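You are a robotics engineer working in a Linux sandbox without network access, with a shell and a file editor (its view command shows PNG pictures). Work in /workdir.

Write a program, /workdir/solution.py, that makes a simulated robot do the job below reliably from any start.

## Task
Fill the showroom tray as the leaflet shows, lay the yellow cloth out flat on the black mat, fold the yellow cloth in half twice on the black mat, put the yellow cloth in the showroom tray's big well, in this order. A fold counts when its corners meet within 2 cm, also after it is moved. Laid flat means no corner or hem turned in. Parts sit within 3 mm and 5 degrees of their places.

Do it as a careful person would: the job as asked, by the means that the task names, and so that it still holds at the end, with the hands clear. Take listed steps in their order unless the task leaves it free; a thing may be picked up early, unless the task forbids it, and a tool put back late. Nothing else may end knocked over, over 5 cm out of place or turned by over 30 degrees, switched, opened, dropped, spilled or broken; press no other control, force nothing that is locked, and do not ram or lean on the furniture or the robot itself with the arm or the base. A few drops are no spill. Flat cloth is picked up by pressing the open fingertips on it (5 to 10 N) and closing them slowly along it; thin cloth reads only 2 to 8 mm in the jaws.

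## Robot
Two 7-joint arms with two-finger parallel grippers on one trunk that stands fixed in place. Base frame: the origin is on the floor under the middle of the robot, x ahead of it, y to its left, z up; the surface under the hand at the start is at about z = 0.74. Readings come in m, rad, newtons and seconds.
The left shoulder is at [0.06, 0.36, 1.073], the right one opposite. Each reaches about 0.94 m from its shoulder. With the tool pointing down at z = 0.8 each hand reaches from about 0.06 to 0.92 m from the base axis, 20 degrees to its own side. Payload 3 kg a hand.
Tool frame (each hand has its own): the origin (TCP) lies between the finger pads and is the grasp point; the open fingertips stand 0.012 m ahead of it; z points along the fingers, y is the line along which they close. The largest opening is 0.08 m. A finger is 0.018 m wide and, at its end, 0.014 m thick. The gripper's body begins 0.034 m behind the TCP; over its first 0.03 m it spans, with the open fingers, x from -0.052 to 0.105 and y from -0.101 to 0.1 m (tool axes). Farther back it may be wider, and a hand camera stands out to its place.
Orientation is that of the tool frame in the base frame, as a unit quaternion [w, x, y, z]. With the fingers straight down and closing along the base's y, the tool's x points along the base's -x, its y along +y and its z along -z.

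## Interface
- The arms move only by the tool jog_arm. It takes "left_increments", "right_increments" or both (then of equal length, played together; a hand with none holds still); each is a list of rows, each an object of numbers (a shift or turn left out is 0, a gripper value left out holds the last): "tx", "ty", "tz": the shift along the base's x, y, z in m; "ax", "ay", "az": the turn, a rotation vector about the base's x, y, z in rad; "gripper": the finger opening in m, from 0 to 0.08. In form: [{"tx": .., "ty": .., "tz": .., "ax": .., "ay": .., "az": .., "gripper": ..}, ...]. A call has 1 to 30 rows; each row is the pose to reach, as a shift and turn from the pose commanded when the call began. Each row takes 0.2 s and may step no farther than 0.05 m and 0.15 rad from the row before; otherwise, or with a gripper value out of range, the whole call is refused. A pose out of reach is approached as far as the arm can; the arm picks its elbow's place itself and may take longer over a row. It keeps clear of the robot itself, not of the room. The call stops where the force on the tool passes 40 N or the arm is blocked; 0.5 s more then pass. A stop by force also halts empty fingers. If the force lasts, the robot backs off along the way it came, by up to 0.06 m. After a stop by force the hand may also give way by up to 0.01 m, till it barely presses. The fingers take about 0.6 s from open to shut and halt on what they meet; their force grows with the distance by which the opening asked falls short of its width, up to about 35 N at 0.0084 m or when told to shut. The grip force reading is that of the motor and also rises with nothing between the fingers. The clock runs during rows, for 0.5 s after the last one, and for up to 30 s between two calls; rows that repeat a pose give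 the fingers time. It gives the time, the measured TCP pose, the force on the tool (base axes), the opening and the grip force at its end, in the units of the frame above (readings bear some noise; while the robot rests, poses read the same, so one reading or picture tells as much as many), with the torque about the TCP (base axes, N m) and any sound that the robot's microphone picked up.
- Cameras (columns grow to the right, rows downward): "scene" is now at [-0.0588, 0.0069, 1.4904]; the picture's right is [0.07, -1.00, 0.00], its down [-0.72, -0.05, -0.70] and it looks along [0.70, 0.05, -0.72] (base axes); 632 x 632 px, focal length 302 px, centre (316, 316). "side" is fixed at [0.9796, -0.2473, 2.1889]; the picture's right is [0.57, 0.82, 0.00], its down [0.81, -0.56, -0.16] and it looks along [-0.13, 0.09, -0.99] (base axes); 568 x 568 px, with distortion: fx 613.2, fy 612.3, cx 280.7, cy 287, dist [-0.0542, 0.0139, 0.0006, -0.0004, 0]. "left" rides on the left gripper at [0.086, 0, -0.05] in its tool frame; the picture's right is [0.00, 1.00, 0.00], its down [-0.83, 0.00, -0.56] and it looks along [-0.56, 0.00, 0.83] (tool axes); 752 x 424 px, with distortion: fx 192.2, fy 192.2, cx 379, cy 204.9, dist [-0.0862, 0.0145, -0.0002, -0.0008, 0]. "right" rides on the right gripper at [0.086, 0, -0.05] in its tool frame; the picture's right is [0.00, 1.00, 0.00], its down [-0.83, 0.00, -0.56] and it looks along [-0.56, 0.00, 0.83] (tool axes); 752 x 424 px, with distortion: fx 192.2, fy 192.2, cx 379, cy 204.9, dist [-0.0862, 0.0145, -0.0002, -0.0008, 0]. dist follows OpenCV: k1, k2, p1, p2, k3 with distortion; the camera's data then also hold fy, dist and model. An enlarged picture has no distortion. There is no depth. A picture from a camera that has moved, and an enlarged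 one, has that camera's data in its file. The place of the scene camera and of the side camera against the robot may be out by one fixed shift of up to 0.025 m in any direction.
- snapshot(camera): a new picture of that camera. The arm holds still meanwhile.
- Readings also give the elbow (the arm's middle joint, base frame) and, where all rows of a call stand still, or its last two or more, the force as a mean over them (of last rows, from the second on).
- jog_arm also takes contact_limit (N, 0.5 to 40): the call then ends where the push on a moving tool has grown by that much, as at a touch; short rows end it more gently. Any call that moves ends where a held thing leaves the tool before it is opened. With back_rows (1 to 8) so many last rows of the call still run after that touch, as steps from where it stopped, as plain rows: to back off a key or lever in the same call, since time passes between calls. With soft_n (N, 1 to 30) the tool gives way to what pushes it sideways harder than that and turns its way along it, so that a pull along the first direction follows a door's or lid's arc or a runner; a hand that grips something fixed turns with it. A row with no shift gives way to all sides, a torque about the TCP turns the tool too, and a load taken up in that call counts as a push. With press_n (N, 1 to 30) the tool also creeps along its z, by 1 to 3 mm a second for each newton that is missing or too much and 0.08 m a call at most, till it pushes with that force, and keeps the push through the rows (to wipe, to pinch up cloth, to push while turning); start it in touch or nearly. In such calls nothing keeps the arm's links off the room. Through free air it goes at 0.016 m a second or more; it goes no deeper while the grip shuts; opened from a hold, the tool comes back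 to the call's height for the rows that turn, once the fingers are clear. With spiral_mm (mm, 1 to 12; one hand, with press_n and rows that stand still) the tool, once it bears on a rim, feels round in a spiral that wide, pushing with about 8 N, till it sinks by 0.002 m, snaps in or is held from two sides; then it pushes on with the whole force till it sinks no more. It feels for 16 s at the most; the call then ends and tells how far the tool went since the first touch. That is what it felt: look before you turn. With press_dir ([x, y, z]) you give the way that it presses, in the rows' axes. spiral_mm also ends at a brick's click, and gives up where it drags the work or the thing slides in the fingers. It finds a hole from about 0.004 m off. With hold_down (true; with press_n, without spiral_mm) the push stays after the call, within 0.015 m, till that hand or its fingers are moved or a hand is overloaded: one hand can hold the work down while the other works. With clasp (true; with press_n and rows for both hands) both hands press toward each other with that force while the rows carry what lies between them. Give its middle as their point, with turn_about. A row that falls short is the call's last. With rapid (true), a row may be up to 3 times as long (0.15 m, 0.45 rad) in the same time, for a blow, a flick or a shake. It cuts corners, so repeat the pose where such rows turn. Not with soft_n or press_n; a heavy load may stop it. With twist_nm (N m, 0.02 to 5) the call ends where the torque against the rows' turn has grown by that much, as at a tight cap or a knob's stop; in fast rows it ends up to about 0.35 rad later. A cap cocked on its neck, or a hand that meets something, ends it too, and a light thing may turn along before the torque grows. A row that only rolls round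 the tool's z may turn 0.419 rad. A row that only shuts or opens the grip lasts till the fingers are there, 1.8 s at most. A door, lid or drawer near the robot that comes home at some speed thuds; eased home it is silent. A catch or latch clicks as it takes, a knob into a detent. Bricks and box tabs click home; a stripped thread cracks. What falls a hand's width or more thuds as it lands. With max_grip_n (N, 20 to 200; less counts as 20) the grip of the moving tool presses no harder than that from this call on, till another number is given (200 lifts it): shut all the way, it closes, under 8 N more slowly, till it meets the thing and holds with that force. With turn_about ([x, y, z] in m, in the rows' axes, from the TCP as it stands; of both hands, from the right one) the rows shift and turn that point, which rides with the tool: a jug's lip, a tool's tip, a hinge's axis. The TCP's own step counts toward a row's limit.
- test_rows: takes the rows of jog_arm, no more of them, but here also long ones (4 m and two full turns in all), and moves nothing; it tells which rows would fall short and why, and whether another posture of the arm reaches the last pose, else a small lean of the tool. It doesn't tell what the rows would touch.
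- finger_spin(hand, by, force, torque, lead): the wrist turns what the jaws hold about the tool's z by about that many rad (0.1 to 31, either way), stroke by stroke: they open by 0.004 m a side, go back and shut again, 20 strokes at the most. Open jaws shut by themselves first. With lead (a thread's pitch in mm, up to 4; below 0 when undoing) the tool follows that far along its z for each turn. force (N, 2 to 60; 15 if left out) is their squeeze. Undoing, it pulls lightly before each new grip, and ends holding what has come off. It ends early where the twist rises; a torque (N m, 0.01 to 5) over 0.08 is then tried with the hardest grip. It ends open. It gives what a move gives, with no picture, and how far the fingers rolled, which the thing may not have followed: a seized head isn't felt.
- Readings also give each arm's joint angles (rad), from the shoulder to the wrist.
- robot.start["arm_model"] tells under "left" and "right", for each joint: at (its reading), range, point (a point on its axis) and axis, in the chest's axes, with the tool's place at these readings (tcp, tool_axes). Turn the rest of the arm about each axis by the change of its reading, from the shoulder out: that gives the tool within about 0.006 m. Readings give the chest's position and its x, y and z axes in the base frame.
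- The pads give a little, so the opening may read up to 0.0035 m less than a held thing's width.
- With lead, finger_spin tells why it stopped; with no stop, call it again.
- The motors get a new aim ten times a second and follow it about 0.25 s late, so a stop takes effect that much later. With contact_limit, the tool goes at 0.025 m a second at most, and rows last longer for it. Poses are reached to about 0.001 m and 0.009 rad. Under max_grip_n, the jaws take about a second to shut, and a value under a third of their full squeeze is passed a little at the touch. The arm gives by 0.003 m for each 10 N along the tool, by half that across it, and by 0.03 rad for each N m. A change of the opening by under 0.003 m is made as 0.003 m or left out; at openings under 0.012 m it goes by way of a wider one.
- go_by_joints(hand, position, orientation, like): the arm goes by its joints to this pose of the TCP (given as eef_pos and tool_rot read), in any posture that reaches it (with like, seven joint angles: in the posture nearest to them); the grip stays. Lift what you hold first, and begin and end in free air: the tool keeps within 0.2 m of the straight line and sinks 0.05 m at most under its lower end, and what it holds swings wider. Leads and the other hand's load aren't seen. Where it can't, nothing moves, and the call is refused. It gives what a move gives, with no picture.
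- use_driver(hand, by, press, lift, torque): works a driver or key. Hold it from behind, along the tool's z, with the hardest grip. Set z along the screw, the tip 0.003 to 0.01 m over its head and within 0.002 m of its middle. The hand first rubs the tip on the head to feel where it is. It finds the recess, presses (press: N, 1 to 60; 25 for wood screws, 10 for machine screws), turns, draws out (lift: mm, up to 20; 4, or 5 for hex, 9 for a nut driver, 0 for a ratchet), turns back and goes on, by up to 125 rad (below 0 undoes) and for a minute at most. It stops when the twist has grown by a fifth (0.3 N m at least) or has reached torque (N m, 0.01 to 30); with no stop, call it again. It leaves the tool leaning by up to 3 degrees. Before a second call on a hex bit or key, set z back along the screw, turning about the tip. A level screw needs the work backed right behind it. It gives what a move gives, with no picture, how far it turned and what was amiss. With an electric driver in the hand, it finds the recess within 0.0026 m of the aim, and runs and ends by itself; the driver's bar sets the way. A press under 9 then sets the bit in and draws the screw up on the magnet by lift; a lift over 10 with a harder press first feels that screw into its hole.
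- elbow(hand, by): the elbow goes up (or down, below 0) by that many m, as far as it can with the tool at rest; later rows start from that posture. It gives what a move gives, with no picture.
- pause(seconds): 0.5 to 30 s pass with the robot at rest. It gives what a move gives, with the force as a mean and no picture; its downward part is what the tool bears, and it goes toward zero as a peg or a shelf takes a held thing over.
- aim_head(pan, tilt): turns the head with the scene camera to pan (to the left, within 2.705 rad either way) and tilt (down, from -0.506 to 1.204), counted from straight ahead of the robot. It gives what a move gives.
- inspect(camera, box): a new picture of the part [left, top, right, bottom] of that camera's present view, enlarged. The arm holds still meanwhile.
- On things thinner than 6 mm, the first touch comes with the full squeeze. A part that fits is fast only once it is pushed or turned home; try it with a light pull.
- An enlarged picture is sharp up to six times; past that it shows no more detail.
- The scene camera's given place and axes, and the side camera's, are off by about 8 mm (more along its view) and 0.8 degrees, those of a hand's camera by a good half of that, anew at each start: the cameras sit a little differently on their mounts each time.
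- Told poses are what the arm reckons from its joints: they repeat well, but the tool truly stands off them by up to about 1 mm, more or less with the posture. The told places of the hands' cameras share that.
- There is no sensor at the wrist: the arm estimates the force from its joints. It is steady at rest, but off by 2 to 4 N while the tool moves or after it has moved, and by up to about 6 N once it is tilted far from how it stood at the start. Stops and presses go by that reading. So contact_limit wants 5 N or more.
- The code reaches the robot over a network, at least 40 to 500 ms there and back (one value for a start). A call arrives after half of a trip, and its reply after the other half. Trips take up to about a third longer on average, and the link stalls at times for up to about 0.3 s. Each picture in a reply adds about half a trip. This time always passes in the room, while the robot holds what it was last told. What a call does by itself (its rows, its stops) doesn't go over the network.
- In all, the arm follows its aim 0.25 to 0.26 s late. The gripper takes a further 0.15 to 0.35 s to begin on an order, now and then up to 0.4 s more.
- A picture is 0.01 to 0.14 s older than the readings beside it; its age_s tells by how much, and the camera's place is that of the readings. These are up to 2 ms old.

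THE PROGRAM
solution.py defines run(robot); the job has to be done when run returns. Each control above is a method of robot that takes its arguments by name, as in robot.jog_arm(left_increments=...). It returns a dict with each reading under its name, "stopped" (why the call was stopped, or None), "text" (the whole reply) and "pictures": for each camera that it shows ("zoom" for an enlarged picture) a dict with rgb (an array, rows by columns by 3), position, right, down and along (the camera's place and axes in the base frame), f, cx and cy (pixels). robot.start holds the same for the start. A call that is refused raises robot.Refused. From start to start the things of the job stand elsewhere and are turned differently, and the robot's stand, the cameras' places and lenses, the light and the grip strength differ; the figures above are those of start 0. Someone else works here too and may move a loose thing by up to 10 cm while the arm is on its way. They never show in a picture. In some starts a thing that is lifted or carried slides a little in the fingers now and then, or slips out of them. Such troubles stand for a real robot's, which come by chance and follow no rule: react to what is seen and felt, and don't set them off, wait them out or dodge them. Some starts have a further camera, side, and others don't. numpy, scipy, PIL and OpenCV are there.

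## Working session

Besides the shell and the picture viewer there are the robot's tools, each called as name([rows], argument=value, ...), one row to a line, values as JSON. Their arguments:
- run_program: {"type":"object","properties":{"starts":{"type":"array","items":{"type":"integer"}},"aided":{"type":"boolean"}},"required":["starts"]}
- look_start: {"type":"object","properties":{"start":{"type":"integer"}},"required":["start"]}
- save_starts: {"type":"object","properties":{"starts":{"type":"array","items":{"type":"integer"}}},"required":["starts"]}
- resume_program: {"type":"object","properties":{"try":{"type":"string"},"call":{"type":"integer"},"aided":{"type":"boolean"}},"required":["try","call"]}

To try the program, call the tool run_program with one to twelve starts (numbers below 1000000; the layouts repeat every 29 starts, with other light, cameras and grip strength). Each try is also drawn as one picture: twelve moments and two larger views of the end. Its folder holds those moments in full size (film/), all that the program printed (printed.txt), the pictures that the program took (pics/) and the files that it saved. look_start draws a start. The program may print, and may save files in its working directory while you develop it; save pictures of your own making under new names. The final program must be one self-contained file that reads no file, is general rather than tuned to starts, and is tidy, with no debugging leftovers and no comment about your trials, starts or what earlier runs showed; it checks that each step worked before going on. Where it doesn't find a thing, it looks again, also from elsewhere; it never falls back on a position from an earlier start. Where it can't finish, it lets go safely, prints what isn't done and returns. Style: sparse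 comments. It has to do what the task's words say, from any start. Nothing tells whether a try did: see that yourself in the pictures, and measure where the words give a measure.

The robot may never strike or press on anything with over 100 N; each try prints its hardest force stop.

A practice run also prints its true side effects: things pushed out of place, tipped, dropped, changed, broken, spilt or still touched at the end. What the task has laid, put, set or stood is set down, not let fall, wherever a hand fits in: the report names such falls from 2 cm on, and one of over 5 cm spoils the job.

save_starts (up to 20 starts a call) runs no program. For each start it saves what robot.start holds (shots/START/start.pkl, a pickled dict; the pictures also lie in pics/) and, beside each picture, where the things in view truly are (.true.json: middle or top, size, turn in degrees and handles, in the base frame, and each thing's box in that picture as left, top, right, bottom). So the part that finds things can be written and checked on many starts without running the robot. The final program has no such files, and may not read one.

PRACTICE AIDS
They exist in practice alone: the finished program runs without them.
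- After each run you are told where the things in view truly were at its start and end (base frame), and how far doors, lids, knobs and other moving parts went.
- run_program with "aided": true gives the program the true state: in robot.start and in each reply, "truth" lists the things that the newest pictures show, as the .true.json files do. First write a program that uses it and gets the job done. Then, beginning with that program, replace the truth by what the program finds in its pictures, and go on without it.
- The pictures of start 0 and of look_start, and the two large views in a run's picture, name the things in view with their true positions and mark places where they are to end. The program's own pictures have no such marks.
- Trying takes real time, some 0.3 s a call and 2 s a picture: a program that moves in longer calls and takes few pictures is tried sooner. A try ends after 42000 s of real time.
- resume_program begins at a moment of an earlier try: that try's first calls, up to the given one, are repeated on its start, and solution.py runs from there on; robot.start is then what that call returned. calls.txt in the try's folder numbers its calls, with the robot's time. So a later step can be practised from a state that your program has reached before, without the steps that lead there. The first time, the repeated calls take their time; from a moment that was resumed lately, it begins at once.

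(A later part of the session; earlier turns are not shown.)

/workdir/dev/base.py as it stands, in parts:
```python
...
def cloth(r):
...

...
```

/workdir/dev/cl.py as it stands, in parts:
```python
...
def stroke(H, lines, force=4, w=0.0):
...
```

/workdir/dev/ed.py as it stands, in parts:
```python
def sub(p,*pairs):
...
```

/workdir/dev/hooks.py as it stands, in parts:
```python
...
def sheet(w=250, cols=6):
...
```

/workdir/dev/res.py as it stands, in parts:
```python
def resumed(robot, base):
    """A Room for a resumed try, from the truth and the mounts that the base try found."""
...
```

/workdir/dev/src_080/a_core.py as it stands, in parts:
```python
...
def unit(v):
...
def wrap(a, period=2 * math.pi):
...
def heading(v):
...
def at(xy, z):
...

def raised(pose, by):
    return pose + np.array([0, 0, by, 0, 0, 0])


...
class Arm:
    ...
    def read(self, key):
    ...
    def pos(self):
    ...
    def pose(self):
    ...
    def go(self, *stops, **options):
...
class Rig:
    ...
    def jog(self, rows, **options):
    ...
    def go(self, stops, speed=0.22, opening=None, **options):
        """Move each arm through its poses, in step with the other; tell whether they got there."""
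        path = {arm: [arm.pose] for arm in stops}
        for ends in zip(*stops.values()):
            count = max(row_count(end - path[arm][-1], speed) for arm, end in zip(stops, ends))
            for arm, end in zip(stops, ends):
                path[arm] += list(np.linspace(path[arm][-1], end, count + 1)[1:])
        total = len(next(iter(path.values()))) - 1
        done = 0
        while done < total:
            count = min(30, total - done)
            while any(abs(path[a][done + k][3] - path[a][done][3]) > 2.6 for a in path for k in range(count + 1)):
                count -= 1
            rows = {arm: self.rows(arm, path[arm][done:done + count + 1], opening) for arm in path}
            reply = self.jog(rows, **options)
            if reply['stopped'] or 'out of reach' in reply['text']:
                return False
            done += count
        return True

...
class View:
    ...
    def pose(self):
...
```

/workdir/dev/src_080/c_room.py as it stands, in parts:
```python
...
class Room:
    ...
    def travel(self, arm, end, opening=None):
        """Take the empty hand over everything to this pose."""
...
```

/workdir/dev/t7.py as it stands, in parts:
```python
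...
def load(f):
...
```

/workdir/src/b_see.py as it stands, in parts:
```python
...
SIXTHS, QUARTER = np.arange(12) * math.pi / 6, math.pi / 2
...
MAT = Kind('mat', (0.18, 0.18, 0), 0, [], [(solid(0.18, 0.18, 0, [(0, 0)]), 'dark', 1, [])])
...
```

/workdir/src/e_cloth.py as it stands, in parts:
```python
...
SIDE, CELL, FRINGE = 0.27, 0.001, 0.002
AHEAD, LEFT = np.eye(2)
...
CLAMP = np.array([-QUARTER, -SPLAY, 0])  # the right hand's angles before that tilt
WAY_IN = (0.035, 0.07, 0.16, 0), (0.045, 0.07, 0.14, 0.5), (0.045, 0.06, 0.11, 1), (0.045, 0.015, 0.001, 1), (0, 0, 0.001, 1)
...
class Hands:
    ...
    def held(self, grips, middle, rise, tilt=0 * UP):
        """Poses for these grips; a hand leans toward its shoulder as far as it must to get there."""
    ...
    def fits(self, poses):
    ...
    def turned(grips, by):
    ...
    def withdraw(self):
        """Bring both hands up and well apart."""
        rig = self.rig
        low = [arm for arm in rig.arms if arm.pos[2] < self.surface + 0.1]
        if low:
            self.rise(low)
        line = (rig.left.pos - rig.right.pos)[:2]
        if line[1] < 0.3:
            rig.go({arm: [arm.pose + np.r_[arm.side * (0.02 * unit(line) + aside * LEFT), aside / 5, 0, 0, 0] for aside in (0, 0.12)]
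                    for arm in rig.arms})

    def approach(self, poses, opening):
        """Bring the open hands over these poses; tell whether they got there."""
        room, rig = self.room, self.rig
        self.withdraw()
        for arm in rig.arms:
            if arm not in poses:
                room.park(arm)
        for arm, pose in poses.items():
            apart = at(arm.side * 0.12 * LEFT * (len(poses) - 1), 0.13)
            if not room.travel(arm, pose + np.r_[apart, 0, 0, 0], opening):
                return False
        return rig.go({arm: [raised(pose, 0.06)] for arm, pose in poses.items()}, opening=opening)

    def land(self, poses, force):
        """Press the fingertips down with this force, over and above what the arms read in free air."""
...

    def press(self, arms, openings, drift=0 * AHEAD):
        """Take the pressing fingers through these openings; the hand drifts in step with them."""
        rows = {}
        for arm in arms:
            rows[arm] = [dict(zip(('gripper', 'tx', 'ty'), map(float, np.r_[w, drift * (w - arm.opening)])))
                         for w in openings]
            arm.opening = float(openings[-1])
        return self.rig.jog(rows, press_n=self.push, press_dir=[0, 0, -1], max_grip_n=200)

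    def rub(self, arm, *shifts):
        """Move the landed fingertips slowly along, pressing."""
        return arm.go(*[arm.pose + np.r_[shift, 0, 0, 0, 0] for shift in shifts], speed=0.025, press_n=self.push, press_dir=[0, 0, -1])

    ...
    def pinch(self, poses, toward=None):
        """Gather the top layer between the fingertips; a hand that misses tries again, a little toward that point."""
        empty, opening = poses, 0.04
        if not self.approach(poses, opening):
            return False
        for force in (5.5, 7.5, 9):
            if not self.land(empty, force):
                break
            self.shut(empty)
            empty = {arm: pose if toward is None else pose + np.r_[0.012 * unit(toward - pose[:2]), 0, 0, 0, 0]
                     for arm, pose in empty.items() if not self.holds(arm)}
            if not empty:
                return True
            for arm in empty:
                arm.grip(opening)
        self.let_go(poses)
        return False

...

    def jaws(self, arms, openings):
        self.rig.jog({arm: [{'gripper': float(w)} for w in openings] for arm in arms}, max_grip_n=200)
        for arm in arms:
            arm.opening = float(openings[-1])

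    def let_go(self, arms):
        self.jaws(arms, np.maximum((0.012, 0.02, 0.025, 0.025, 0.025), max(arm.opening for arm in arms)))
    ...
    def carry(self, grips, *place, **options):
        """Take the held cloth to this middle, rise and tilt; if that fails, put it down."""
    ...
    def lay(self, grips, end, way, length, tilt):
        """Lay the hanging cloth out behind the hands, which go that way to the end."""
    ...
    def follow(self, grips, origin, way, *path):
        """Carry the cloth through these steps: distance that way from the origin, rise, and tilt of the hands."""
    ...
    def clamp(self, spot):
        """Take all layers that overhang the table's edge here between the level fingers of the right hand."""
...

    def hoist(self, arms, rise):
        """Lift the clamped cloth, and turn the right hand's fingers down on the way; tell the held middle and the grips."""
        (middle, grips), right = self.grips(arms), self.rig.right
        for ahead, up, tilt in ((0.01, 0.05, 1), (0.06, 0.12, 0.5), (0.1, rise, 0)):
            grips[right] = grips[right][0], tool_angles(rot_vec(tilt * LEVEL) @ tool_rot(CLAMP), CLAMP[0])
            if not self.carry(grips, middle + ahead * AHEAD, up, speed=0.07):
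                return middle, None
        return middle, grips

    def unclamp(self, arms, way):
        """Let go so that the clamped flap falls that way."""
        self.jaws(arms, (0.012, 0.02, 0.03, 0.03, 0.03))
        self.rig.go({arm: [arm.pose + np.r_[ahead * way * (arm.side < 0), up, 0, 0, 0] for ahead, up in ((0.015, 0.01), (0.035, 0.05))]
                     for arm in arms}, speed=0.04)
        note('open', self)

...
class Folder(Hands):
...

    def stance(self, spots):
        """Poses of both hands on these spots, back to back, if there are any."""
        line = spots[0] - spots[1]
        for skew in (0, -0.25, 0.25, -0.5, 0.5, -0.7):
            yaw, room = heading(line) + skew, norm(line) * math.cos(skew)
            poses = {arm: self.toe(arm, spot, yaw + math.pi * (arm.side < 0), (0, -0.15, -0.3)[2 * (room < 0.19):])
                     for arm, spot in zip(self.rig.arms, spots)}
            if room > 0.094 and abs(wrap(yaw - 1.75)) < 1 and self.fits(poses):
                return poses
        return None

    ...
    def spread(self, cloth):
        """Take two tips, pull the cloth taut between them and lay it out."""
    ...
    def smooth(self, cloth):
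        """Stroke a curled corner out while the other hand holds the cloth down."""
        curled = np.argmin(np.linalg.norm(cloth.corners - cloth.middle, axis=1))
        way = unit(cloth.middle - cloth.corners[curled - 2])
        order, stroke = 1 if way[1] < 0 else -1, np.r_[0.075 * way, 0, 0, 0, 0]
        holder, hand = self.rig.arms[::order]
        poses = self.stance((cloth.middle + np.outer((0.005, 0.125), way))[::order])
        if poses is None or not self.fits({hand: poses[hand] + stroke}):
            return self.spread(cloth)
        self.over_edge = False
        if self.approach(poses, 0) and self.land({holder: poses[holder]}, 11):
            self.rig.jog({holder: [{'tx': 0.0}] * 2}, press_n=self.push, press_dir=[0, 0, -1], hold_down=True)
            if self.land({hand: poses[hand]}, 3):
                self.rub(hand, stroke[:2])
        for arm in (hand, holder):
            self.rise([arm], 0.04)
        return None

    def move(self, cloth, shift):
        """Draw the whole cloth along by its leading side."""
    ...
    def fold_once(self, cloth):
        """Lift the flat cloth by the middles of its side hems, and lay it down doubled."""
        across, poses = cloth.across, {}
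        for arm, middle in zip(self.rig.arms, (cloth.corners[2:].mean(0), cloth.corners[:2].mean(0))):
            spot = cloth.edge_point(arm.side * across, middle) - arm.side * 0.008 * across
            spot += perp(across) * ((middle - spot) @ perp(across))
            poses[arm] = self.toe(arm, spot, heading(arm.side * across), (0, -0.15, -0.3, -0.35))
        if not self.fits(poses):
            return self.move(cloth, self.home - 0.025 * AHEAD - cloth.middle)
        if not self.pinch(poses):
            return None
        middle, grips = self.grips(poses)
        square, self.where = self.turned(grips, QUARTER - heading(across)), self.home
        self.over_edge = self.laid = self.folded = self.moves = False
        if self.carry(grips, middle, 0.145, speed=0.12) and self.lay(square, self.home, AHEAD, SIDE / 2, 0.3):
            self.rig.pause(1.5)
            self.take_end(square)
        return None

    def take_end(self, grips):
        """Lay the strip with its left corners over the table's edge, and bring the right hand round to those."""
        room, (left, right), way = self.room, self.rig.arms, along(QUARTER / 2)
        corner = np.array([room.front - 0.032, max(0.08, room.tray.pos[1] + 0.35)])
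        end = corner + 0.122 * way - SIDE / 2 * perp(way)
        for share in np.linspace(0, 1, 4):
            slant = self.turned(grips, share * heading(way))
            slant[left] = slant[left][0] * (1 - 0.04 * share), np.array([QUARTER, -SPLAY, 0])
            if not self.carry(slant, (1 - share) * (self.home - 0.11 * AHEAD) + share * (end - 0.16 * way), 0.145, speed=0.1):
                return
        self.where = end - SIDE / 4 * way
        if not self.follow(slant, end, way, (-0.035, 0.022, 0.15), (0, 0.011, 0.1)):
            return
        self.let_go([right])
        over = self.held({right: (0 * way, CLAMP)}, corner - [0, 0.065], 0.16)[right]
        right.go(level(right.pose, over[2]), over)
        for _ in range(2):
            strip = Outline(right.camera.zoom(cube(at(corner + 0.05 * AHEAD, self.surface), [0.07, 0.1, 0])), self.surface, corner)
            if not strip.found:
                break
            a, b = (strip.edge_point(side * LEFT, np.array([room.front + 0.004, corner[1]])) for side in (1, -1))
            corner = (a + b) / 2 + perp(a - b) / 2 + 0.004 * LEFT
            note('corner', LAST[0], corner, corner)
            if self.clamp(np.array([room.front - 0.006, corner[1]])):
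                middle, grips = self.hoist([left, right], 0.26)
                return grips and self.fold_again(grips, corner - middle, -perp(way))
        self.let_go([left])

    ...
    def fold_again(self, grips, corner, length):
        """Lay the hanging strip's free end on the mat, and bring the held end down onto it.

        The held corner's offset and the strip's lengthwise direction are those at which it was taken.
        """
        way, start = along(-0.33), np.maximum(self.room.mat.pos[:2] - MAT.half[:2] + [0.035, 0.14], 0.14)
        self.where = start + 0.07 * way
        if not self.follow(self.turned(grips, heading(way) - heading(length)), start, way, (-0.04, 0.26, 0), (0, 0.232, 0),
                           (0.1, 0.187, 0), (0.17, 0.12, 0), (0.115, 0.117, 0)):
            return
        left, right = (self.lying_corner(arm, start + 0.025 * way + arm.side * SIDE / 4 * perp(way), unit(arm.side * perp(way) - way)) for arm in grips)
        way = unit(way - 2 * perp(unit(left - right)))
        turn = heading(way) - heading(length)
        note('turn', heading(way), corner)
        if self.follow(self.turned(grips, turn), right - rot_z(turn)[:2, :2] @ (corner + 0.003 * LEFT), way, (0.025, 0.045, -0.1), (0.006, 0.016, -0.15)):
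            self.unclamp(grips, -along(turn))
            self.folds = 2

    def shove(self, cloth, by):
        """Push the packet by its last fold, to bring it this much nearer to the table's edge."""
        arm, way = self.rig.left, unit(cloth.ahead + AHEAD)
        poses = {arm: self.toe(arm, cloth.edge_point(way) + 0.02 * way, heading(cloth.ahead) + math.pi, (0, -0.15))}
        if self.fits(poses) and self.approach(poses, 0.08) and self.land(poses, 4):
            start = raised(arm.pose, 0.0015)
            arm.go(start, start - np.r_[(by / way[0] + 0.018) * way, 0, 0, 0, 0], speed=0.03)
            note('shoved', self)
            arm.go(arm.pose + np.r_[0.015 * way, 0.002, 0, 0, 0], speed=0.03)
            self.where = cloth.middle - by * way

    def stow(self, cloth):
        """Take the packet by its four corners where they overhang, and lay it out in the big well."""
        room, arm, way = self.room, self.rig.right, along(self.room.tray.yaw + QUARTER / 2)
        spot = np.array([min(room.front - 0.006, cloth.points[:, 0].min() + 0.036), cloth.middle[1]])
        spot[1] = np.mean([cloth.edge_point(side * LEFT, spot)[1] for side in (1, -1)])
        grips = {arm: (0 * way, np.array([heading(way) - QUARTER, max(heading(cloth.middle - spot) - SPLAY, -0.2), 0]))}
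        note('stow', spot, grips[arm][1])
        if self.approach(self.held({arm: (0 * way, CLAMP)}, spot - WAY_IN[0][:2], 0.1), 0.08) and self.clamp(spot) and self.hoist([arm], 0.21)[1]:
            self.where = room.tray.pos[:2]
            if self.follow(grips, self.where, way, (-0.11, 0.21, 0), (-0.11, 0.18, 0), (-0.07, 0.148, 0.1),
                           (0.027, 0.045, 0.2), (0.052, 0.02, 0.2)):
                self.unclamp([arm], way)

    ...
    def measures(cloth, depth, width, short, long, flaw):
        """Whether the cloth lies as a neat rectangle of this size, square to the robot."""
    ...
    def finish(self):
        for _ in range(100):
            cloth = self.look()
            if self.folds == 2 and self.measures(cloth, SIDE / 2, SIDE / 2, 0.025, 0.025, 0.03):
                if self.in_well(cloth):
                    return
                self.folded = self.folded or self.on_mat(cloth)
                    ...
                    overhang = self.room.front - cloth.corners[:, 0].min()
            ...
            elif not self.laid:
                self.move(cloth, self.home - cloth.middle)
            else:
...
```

```bash
cd /workdir && cut -c1-200 runs/086*/log.txt
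```

```text
0.12 0
  over   7 [0.47 0.05 0.91] elbow [ 0.19 -0.27  1.36] [ 0.45  0.26  0.31  2.26  0.29  0.46 -1.06] slack 0.268
  clamp  21 [0.49 0.12 0.74] elbow [ 0.2  -0.09  1.2 ] [ 1.1   0.93 -0.07  1.97 -2.33  1.29  1.45] slack 0.210
  h0.05  22 [0.5  0.12 0.79] elbow [ 0.2  -0.11  1.23] [ 1.09  0.8  -0.08  2.04 -2.34  1.24  1.42] slack 0.228
  h0.12  24 [0.55 0.12 0.87] elbow [ 0.24 -0.19  1.29] [ 0.82  0.59 -0.12  1.85 -1.86  0.18  0.85] slack 0.223
  h0.21  27 [0.6  0.12 0.96] elbow [ 0.3  -0.28  1.28] [ 0.11  0.68  0.7   1.61 -0.27  0.82 -0.74] slack 0.114
  side   29 [ 0.55 -0.1   1.05] elbow [ 0.13 -0.32  1.39] [-0.52 -0.03  0.94  2.17  0.37  0.9  -1.37] slack 0.247
0.24 0
  over   32 [0.47 0.17 0.91] elbow [ 0.27 -0.26  1.3 ] [ 0.22  0.59  0.71  1.92 -0.34  0.57 -0.5 ] slack 0.183
  clamp  46 [0.49 0.24 0.74] elbow [ 0.19 -0.07  1.14] [ 1.17  1.1  -0.06  1.57 -2.18  1.17  1.24] slack 0.121
  h0.05  47 [0.5  0.24 0.79] elbow [ 0.19 -0.08  1.18] [ 1.16  0.98 -0.08  1.64 -2.2   1.12  1.22] slack 0.138
  h0.12  50 [0.56 0.24 0.87] elbow [ 0.26 -0.16  1.24] [ 0.75  0.8   0.14  1.56 -1.48  0.4   0.46] slack 0.132
  h0.21  52 [0.6  0.24 0.96] elbow [ 0.32 -0.2   1.19] [ 0.37  1.    0.74  1.09 -0.47  1.03 -0.59] slack 0.036
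  side   54 [ 0.55 -0.1   1.05] elbow [ 0.12 -0.3   1.39] [-1.02 -0.11  1.41  2.16  0.46  0.93 -1.44] slack 0.246
0.3 1
  over   63 [0.47 0.23 0.91] elbow [ 0.2  -0.16  1.29] [ 1.    0.58 -0.06  1.72  0.34  0.64 -0.87] slack 0.137
  clamp  77 [0.49 0.3  0.74] elbow [ 0.06 -0.04  1.03] [ 1.77  1.56 -0.98  1.28 -1.25  0.55  1.16] slack 0.073
  h0.05  78 [0.5  0.3  0.79] elbow [ 0.06 -0.03  1.07] [ 1.77  1.44 -0.97  1.36 -1.35  0.53  1.16] slack 0.088
  h0.13  81 [0.53 0.28 0.88] elbow [ 0.1  -0.05  1.16] [ 1.67  1.14 -0.95  1.5  -1.36  0.22  0.98] slack 0.120
  h0.20  83 [0.55 0.24 0.95] elbow [ 0.16 -0.11  1.26] [ 1.38  0.74 -0.63  1.67 -1.1   0.15  0.38] slack 0.148
  h0.21  86 [0.58 0.1  0.96] elbow [ 0.26 -0.26  1.31] [ 0.32  0.5   0.4   1.75  0.04  0.75 -0.94] slack 0.142
  side   88 [ 0.55 -0.1   1.05] elbow [ 0.13 -0.33  1.39] [ 0.02 -0.02  0.39  2.17  0.34  0.9  -1.36] slack 0.246
0.33 1
  over   91 [0.47 0.26 0.91] elbow [ 0.26 -0.18  1.27] [ 0.6   0.7   0.43  1.61 -0.16  0.66 -0.54] slack 0.112
  clamp  105 [0.49 0.33 0.74] elbow [ 0.11 -0.04  1.04] [ 1.56  1.46 -0.68  1.11 -1.49  0.75  1.07] slack 0.049
  h0.05  107 [0.5  0.33 0.79] elbow [ 0.1  -0.04  1.08] [ 1.6   1.37 -0.74  1.21 -1.49  0.68  1.07] slack 0.064
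  h0.13  109 [0.53 0.31 0.88] elbow [ 0.14 -0.06  1.17] [ 1.49  1.06 -0.68  1.37 -1.43  0.39  0.86] slack 0.094
  h0.20  111 [0.55 0.27 0.95] elbow [ 0.18 -0.11  1.25] [ 1.25  0.75 -0.45  1.55 -1.14  0.26  0.36] slack 0.124
  h0.21  114 [0.58 0.13 0.96] elbow [ 0.27 -0.25  1.3 ] [ 0.33  0.57  0.46  1.67 -0.04  0.76 -0.85] slack 0.125
  side   116 [ 0.55 -0.1   1.05] elbow [ 0.13 -0.33  1.39] [-0.06 -0.02  0.48  2.17  0.34  0.9  -1.36] slack 0.246
0.29 0
  over   119 [0.47 0.22 0.91] elbow [ 0.26 -0.21  1.29] [ 0.49  0.62  0.49  1.76 -0.17  0.6  -0.56] slack 0.145
  clamp  133 [0.49 0.29 0.74] elbow [ 0.12 -0.04  1.09] [ 1.53  1.31 -0.54  1.32 -1.75  0.84  1.22] slack 0.082
  h0.05  135 [0.5  0.29 0.79] elbow [ 0.11 -0.04  1.12] [ 1.56  1.21 -0.6   1.4  -1.75  0.79  1.21] slack 0.096
  h0.12  137 [0.55 0.29 0.87] elbow [ 0.23 -0.11  1.21] [ 1.02  0.9  -0.15  1.4  -1.1   0.32  0.26] slack 0.093
  h0.21  140 [0.6  0.29 0.96] elbow [ 0.3  -0.16  1.17] [ 0.56  1.04  0.55  0.93 -0.33  0.95 -0.65] slack 0.019
  side   142 [ 0.55 -0.1   1.05] elbow [ 0.13 -0.32  1.39] [-0.39 -0.03  0.81  2.18  0.36  0.9  -1.37] slack 0.247
```

```bash
cd /workdir && python3 - <<'E'
import cv2
i=cv2.imread('runs/082_start156/sheet.png'); print(i.shape)
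t=[i[y:y+250,x:x+250] for y in range(0,i.shape[0],250) for x in range(0,1500,250)]
import numpy as np
t=[cv2.resize(a,(190,190),interpolation=cv2.INTER_AREA) for a in t][:50]; t+=[0*t[0]]*(-len(t)%10)
cv2.imwrite('tmp/m1.png',np.vstack([np.hstack(t[k:k+10]) for k in range(0,len(t),10)]))
E
sed -n '/TRAY FILLED/,$p' runs/082_start156/log.txt | grep -A2 'LOOK f0 10' | grep -v '^--' | cut -c1-170
```

```text
(2500, 1500, 3)
1087 LOOK f0 103% at [695 191] sides [275 222 279 270] diag [362 377] dent 2 bulge 27 | open 0.96 gaps [257 267 250 197 350 333] top 0.761
1087  > smooth
1087  > spread
1315 LOOK f0 104% at [694 196] sides [272 239 278 268] diag [360 387] dent 2 bulge 31 | open 0.97 gaps [271 267 244 232 382 331] top 0.753
1315  > smooth
1315  > spread
1509 LOOK f0 105% at [698 216] sides [277 276 267 249] diag [387 368] dent 2 bulge 23 | open 0.97 gaps [272 269 248 238 385 338] top 0.76
1509  > smooth
1509  > spread
1630 LOOK f0 105% at [696 203] sides [279 270 269 268] diag [375 393] dent 3 bulge 10 | open 0.97 gaps [272 267 264 266 383 373] top 0.753
1630  > fold_once
    pinched 0.002 0.002 | 4:5.8/0.3 8:8.8/0.2,6.8/0.3
1939 LOOK f0 103% at [696 212] sides [266 264 276 264] diag [382 374] dent 1 bulge 9 | open 0.95 gaps [260 273 262 264 376 373] top 0.751
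1939  > fold_once
    pinched 0.002 0.002 | 4:4.7/0.3 7:7.2/0.2,6.1/0.3
```

View /workdir/tmp/m1.png

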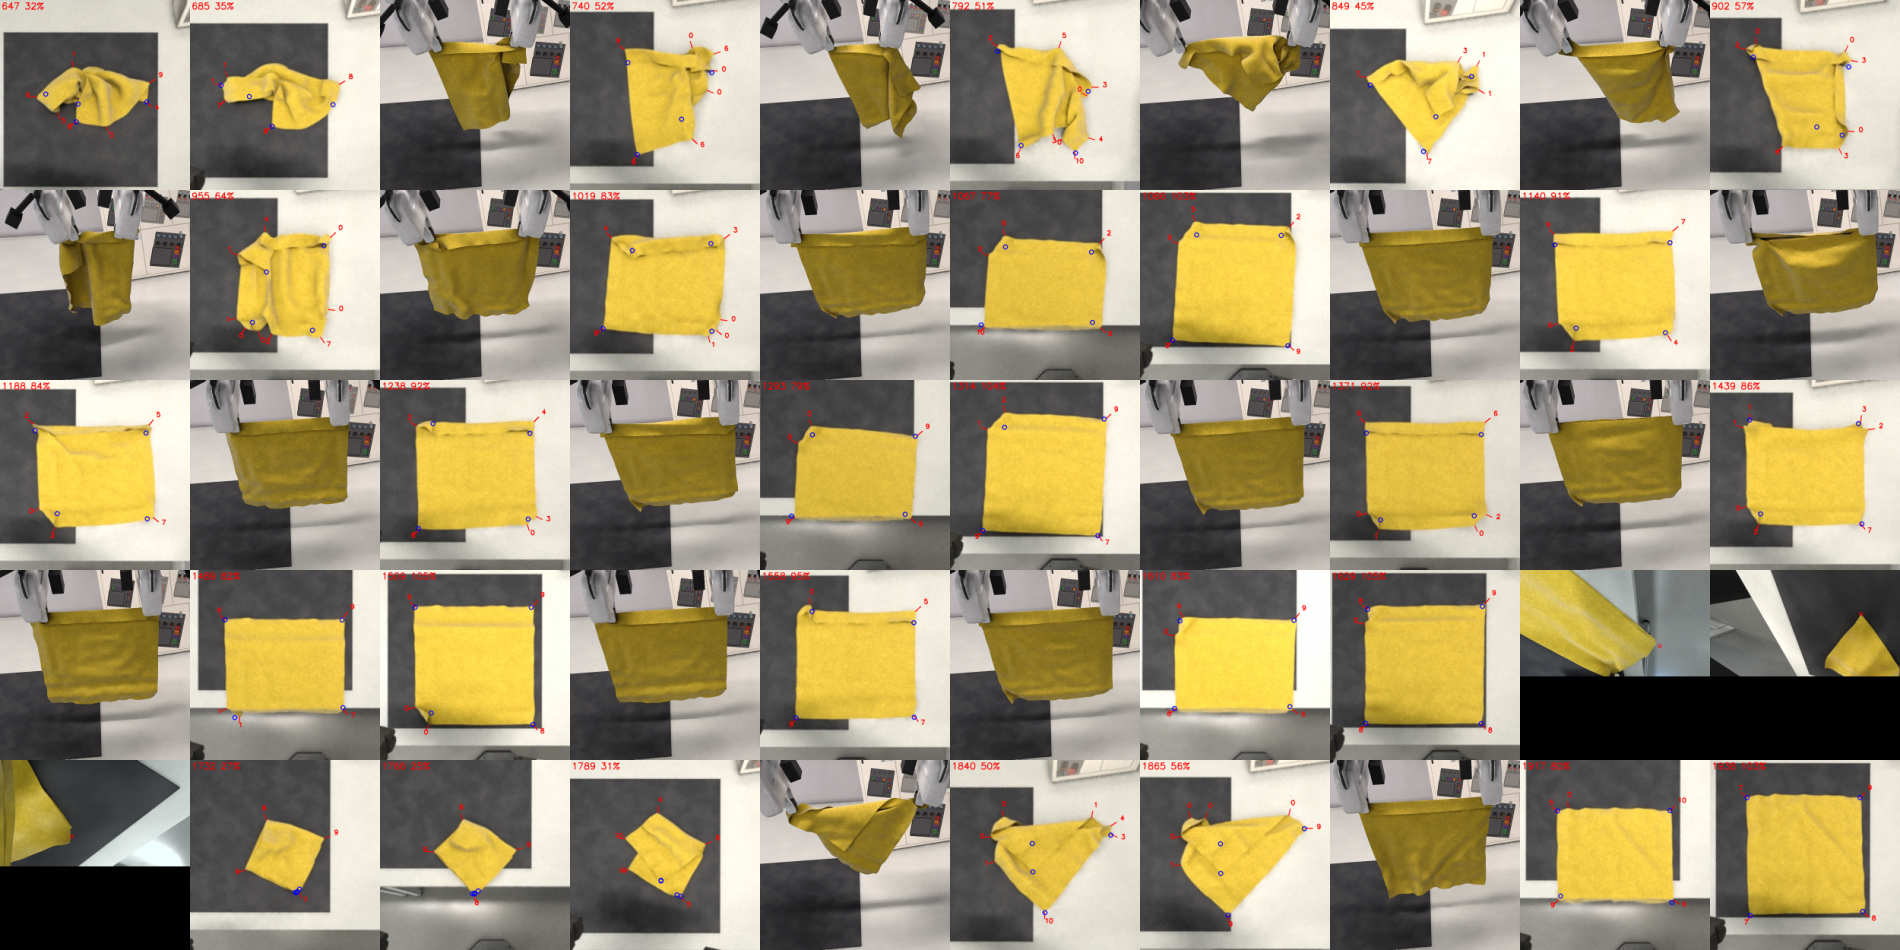

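```bash
cd /workdir && cp -r src dev/src_086 && cat dev/ed.py && python3 - <<'E'
import sys; sys.path.insert(0,'dev')
from ed import sub
P='src/e_cloth.py'
sub(P,
('''    def stance(self, spots):
        """Poses of both hands on these spots, back to back, if there are any."""
        line = spots[0] - spots[1]
        for skew in (0, -0.25, 0.25, -0.5, 0.5, -0.7):''','''    def stance(self, spots, strokes=np.zeros((2, 2))):
        """Poses of both hands on these spots, back to back and with room for these strokes, if there are any."""
        line = spots[0] - spots[1]
        for skew in (0, -0.25, 0.25, -0.5, 0.5, -0.7, 0.7):'''),
('''            if room > 0.094 and abs(wrap(yaw - 1.75)) < 1 and self.fits(poses):
''','''            if room > 0.094 and abs(wrap(yaw - 1.75)) < 1 and self.fits(poses) and \\
                    self.fits({arm: moved(poses[arm], stroke) for arm, stroke in zip(poses, strokes) if stroke.any()}):
'''),
('''        order, stroke = 1 if way[1] < 0 else -1, np.r_[0.075 * way, 0, 0, 0, 0]
        holder, hand = self.rig.arms[::order]
        poses = self.stance((cloth.middle + np.outer((0.005, 0.125), way))[::order])
        if poses is None or not self.fits({hand: poses[hand] + stroke}):
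            return self.spread(cloth)
''','''        order = 1 if way[1] < 0 else -1
        holder, hand = self.rig.arms[::order]
        spots, strokes = cloth.middle + np.outer((-0.01, 0.125), way)[::order], np.outer((0, 0.075), way)[::order]
        poses = self.stance(spots, strokes)
        if poses is None:
            aside = next((aside for aside in (0.06, 0.1, 0.14) if self.stance(spots - 0.7 * aside * LEFT, strokes)), None)
            return self.move(cloth, -aside * LEFT) if aside and cloth.middle[1] - aside > self.bench[1] else self.spread(cloth)
'''),
('self.rub(hand, stroke[:2])','self.rub(hand, strokes.sum(0))'),
('''        square, self.where = self.turned(grips, QUARTER - heading(across)), self.home
''','''        square, brink = self.turned(grips, QUARTER - heading(across)), self.room.front - 0.035 - self.home[0]
        self.where = self.home
'''),
('''        if self.carry(grips, middle, 0.145, speed=0.12) and self.lay(square, self.home, AHEAD, SIDE / 2, 0.3):
''','''        # Drawn up over the table's edge, the two layers lie down without a tuck.
        if self.carry(grips, middle, 0.145, speed=0.12) and \\
                self.follow(square, self.home, AHEAD, (brink, 0.145, 0), (brink, 0.05, 0.15), (-0.04, 0.022, 0.3), (0, 0.009, 0.3)):
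'''),
('room.tray.pos[1] + 0.35)])','room.tray.pos[1] + 0.395)])'),
('(self.home - 0.11 * AHEAD) + share * (end - 0.16 * way), 0.145','(self.home - 0.07 * AHEAD) + share * (end - 0.25 * way), 0.14'),
('self.follow(slant, end, way, (-0.035, 0.022, 0.15), (0, 0.011, 0.1))','self.follow(slant, end, way, (-0.13, 0.095, 0.1), (-0.035, 0.03, 0.15), (0, 0.011, 0.1))'),
('''start, way, (-0.04, 0.26, 0), (0, 0.232, 0),
                           (0.1, 0.187, 0), (0.17, 0.12, 0), (0.115, 0.117, 0)):''','''start, way, (-0.135, 0.26, 0), (-0.135, 0.035, 0),
                           (0.08, 0.035, 0), (0.175, 0.12, 0), (0.115, 0.117, 0)):'''),
('"""Lay the hanging strip\'s free end on the mat, and bring','"""Draw the hanging strip\'s free end over the table\'s edge onto the mat, and bring'),
('''    def hoist(self, arms, rise):''','''    def hoist(self, arms, rise, aside=0.0):'''),
('''            if not self.carry(grips, middle + ahead * AHEAD, up, speed=0.07):''','''            if not self.carry(grips, middle + [ahead, aside * (1 - tilt) ** 3], up, speed=0.07):'''),
('''        if self.approach(self.held({arm: (0 * way, CLAMP)}, spot - WAY_IN[0][:2], 0.1), 0.08) and self.clamp(spot) and self.hoist([arm], 0.21)[1]:''',
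'''        if self.approach(self.held({arm: (0 * way, CLAMP)}, spot - WAY_IN[0][:2], 0.1), 0.08) and self.clamp(spot) and \\
                self.hoist([arm], 0.21, min(0, 0.17 - spot[1]))[1]:'''),
('heading(cloth.ahead) + math.pi, (0, -0.15))}','heading(cloth.ahead) + math.pi, (0, -0.15, -0.3))}'),
('self.approach(poses, 0.08) and self.land(poses, 4)','self.approach(poses, 0.06) and self.land(poses, 4)'),
('arm.go(arm.pose + np.r_[0.015 * way, 0.002, 0, 0, 0], speed=0.03)','arm.go(raised(arm.pose, 0.004), moved(arm.pose, 0.015 * way, 0.008), speed=0.03)'),
('arm.go(start, start - np.r_[(by / way[0] + 0.018) * way, 0, 0, 0, 0], speed=0.03)','arm.go(start, moved(start, -(by / way[0] + 0.018) * way), speed=0.03)'),
('self.move(cloth, self.home - cloth.middle)','self.move(cloth, self.room.mat.pos[:2] - MAT.half[:2] + 0.012 - cloth.points.min(0))'),
('arm.go(*[arm.pose + np.r_[shift, 0, 0, 0, 0] for shift in shifts]','arm.go(*[moved(arm.pose, shift) for shift in shifts]'),
('pose + np.r_[0.012 * unit(toward - pose[:2]), 0, 0, 0, 0]','moved(pose, 0.012 * unit(toward - pose[:2]))'),
('arm.pose + np.r_[ahead * way * (arm.side < 0), up, 0, 0, 0]','moved(arm.pose, ahead * way * (arm.side < 0), up)'),
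('arm.pose + np.r_[arm.side * (0.02 * unit(line) + aside * LEFT), aside / 5, 0, 0, 0]','moved(arm.pose, arm.side * (0.02 * unit(line) + aside * LEFT), aside / 5)'),
('''            apart = at(arm.side * 0.12 * LEFT * (len(poses) - 1), 0.13)
            if not room.travel(arm, pose + np.r_[apart, 0, 0, 0], opening):''','''            if not room.travel(arm, moved(pose, arm.side * 0.12 * LEFT * (len(poses) - 1), 0.13), opening):'''),
('''    def press(self, arms, openings, drift=0 * AHEAD):
        """Take the pressing fingers through these openings; the hand drifts in step with them."""
        rows = {}
        for arm in arms:
            rows[arm] = [dict(zip(('gripper', 'tx', 'ty'), map(float, np.r_[w, drift * (w - arm.opening)])))
                         for w in openings]
            arm.opening = float(openings[-1])
        return self.rig.jog(rows, press_n=self.push, press_dir=[0, 0, -1], max_grip_n=200)
''','''    def jaws(self, arms, openings, **options):
        for arm in arms:
            arm.opening = float(openings[-1])
        return self.rig.jog({arm: [{'gripper': float(w)} for w in openings] for arm in arms}, max_grip_n=200, **options)

    def press(self, arms, openings):
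        return self.jaws(arms, openings, press_n=self.push, press_dir=[0, 0, -1])
'''),
('''    def jaws(self, arms, openings):
        self.rig.jog({arm: [{'gripper': float(w)} for w in openings] for arm in arms}, max_grip_n=200)
        for arm in arms:
            arm.opening = float(openings[-1])

''',''),
('''            self.carry(grips, end - 0.04 * way, 0.022, tilt / (1 + (length > 0.2)), speed=0.11) and \\
            self.carry(grips, end, 0.009, tilt * (length < 0.2), speed=0.06)''','''            self.carry(grips, end - 0.04 * way, 0.022, tilt / 2, speed=0.11) and self.carry(grips, end, 0.009, speed=0.06)'''),
('self.measures(cloth, SIDE / 2, SIDE / 2, 0.025, 0.025, 0.03)','self.measures(cloth, SIDE / 2, SIDE / 2, 0.025 + 0.015 * self.folded, 0.028, 0.03)'),
)
sub('src/a_core.py',
('''def raised(pose, by):
    return pose + np.array([0, 0, by, 0, 0, 0])
''','''def moved(pose, shift, up=0.0):
    return pose + np.r_[shift, up, 0, 0, 0]


def raised(pose, by):
    return moved(pose, (0, 0), by)
'''),
('''        path = {arm: [arm.pose] for arm in stops}
''','''        for arm in stops:
            if arm.read('elbow')[2] < arm.shoulder[2] - 0.1:
                self.note(self.robot.elbow(hand=arm.name, by=0.25))
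        path = {arm: [arm.pose] for arm in stops}
'''))
E
cat > dev/t23.py <<'E'
exec(open('/workdir/dev/off.py').read()); exec(open('/workdir/dev/bases_data.py').read()); exec(open('/workdir/dev/res.py').read())
def note(*a): pass
class R: pass
for base in (145, 147, 148, 150, 151, 152, 155):
    r = R(); r.start = pickle.load(open(glob.glob('/workdir/shots/*/start.pkl')[0], 'rb')); room = resumed(r, base); F = Folder(room); out = []
    mid = room.mat.pos[:2] - 0.03
    for way in (unit([-1, -1]), unit([1, -1]), unit([1, 1]), unit([-1, 1])):
        order = 1 if way[1] < 0 else -1
        spots, strokes = mid + np.outer((-0.01, 0.125), way)[::order], np.outer((0, 0.075), way)[::order]
        out.append(next((a for a in (0, 0.06, 0.1, 0.14) if F.stance(spots - 0.7 * a * LEFT, strokes)), None))
    print(base, room.mat.pos[:2], out, round(mid[1] - F.bench[1], 2))
E
python3 dev/t23.py
```

```text
def sub(p,*pairs):
    s=open(p).read()
    for a,b in pairs:
        assert s.count(a)==1,(s.count(a),a)
        s=s.replace(a,b)
    open(p,'w').write(s)
def cut(p,a,b,new):
    s=open(p).read(); i=s.index(a); j=s.index(b,i); open(p,'w').write(s[:i]+new+s[j:])
145 [0.7302 0.2403] [0, None, 0.06, 0.1] 0.18
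147 [0.7797 0.2404] [0, None, None, None] 0.18
148 [0.7794 0.1391] [0, None, None, 0.1] 0.08
150 [0.73   0.2903] [0, None, 0.14, None] 0.23
151 [0.7302 0.1898] [0, None, 0, 0.06] 0.13
152 [0.7806 0.1905] [0, None, None, None] 0.13
155 [0.7302 0.3404] [0, None, None, None] 0.27
```

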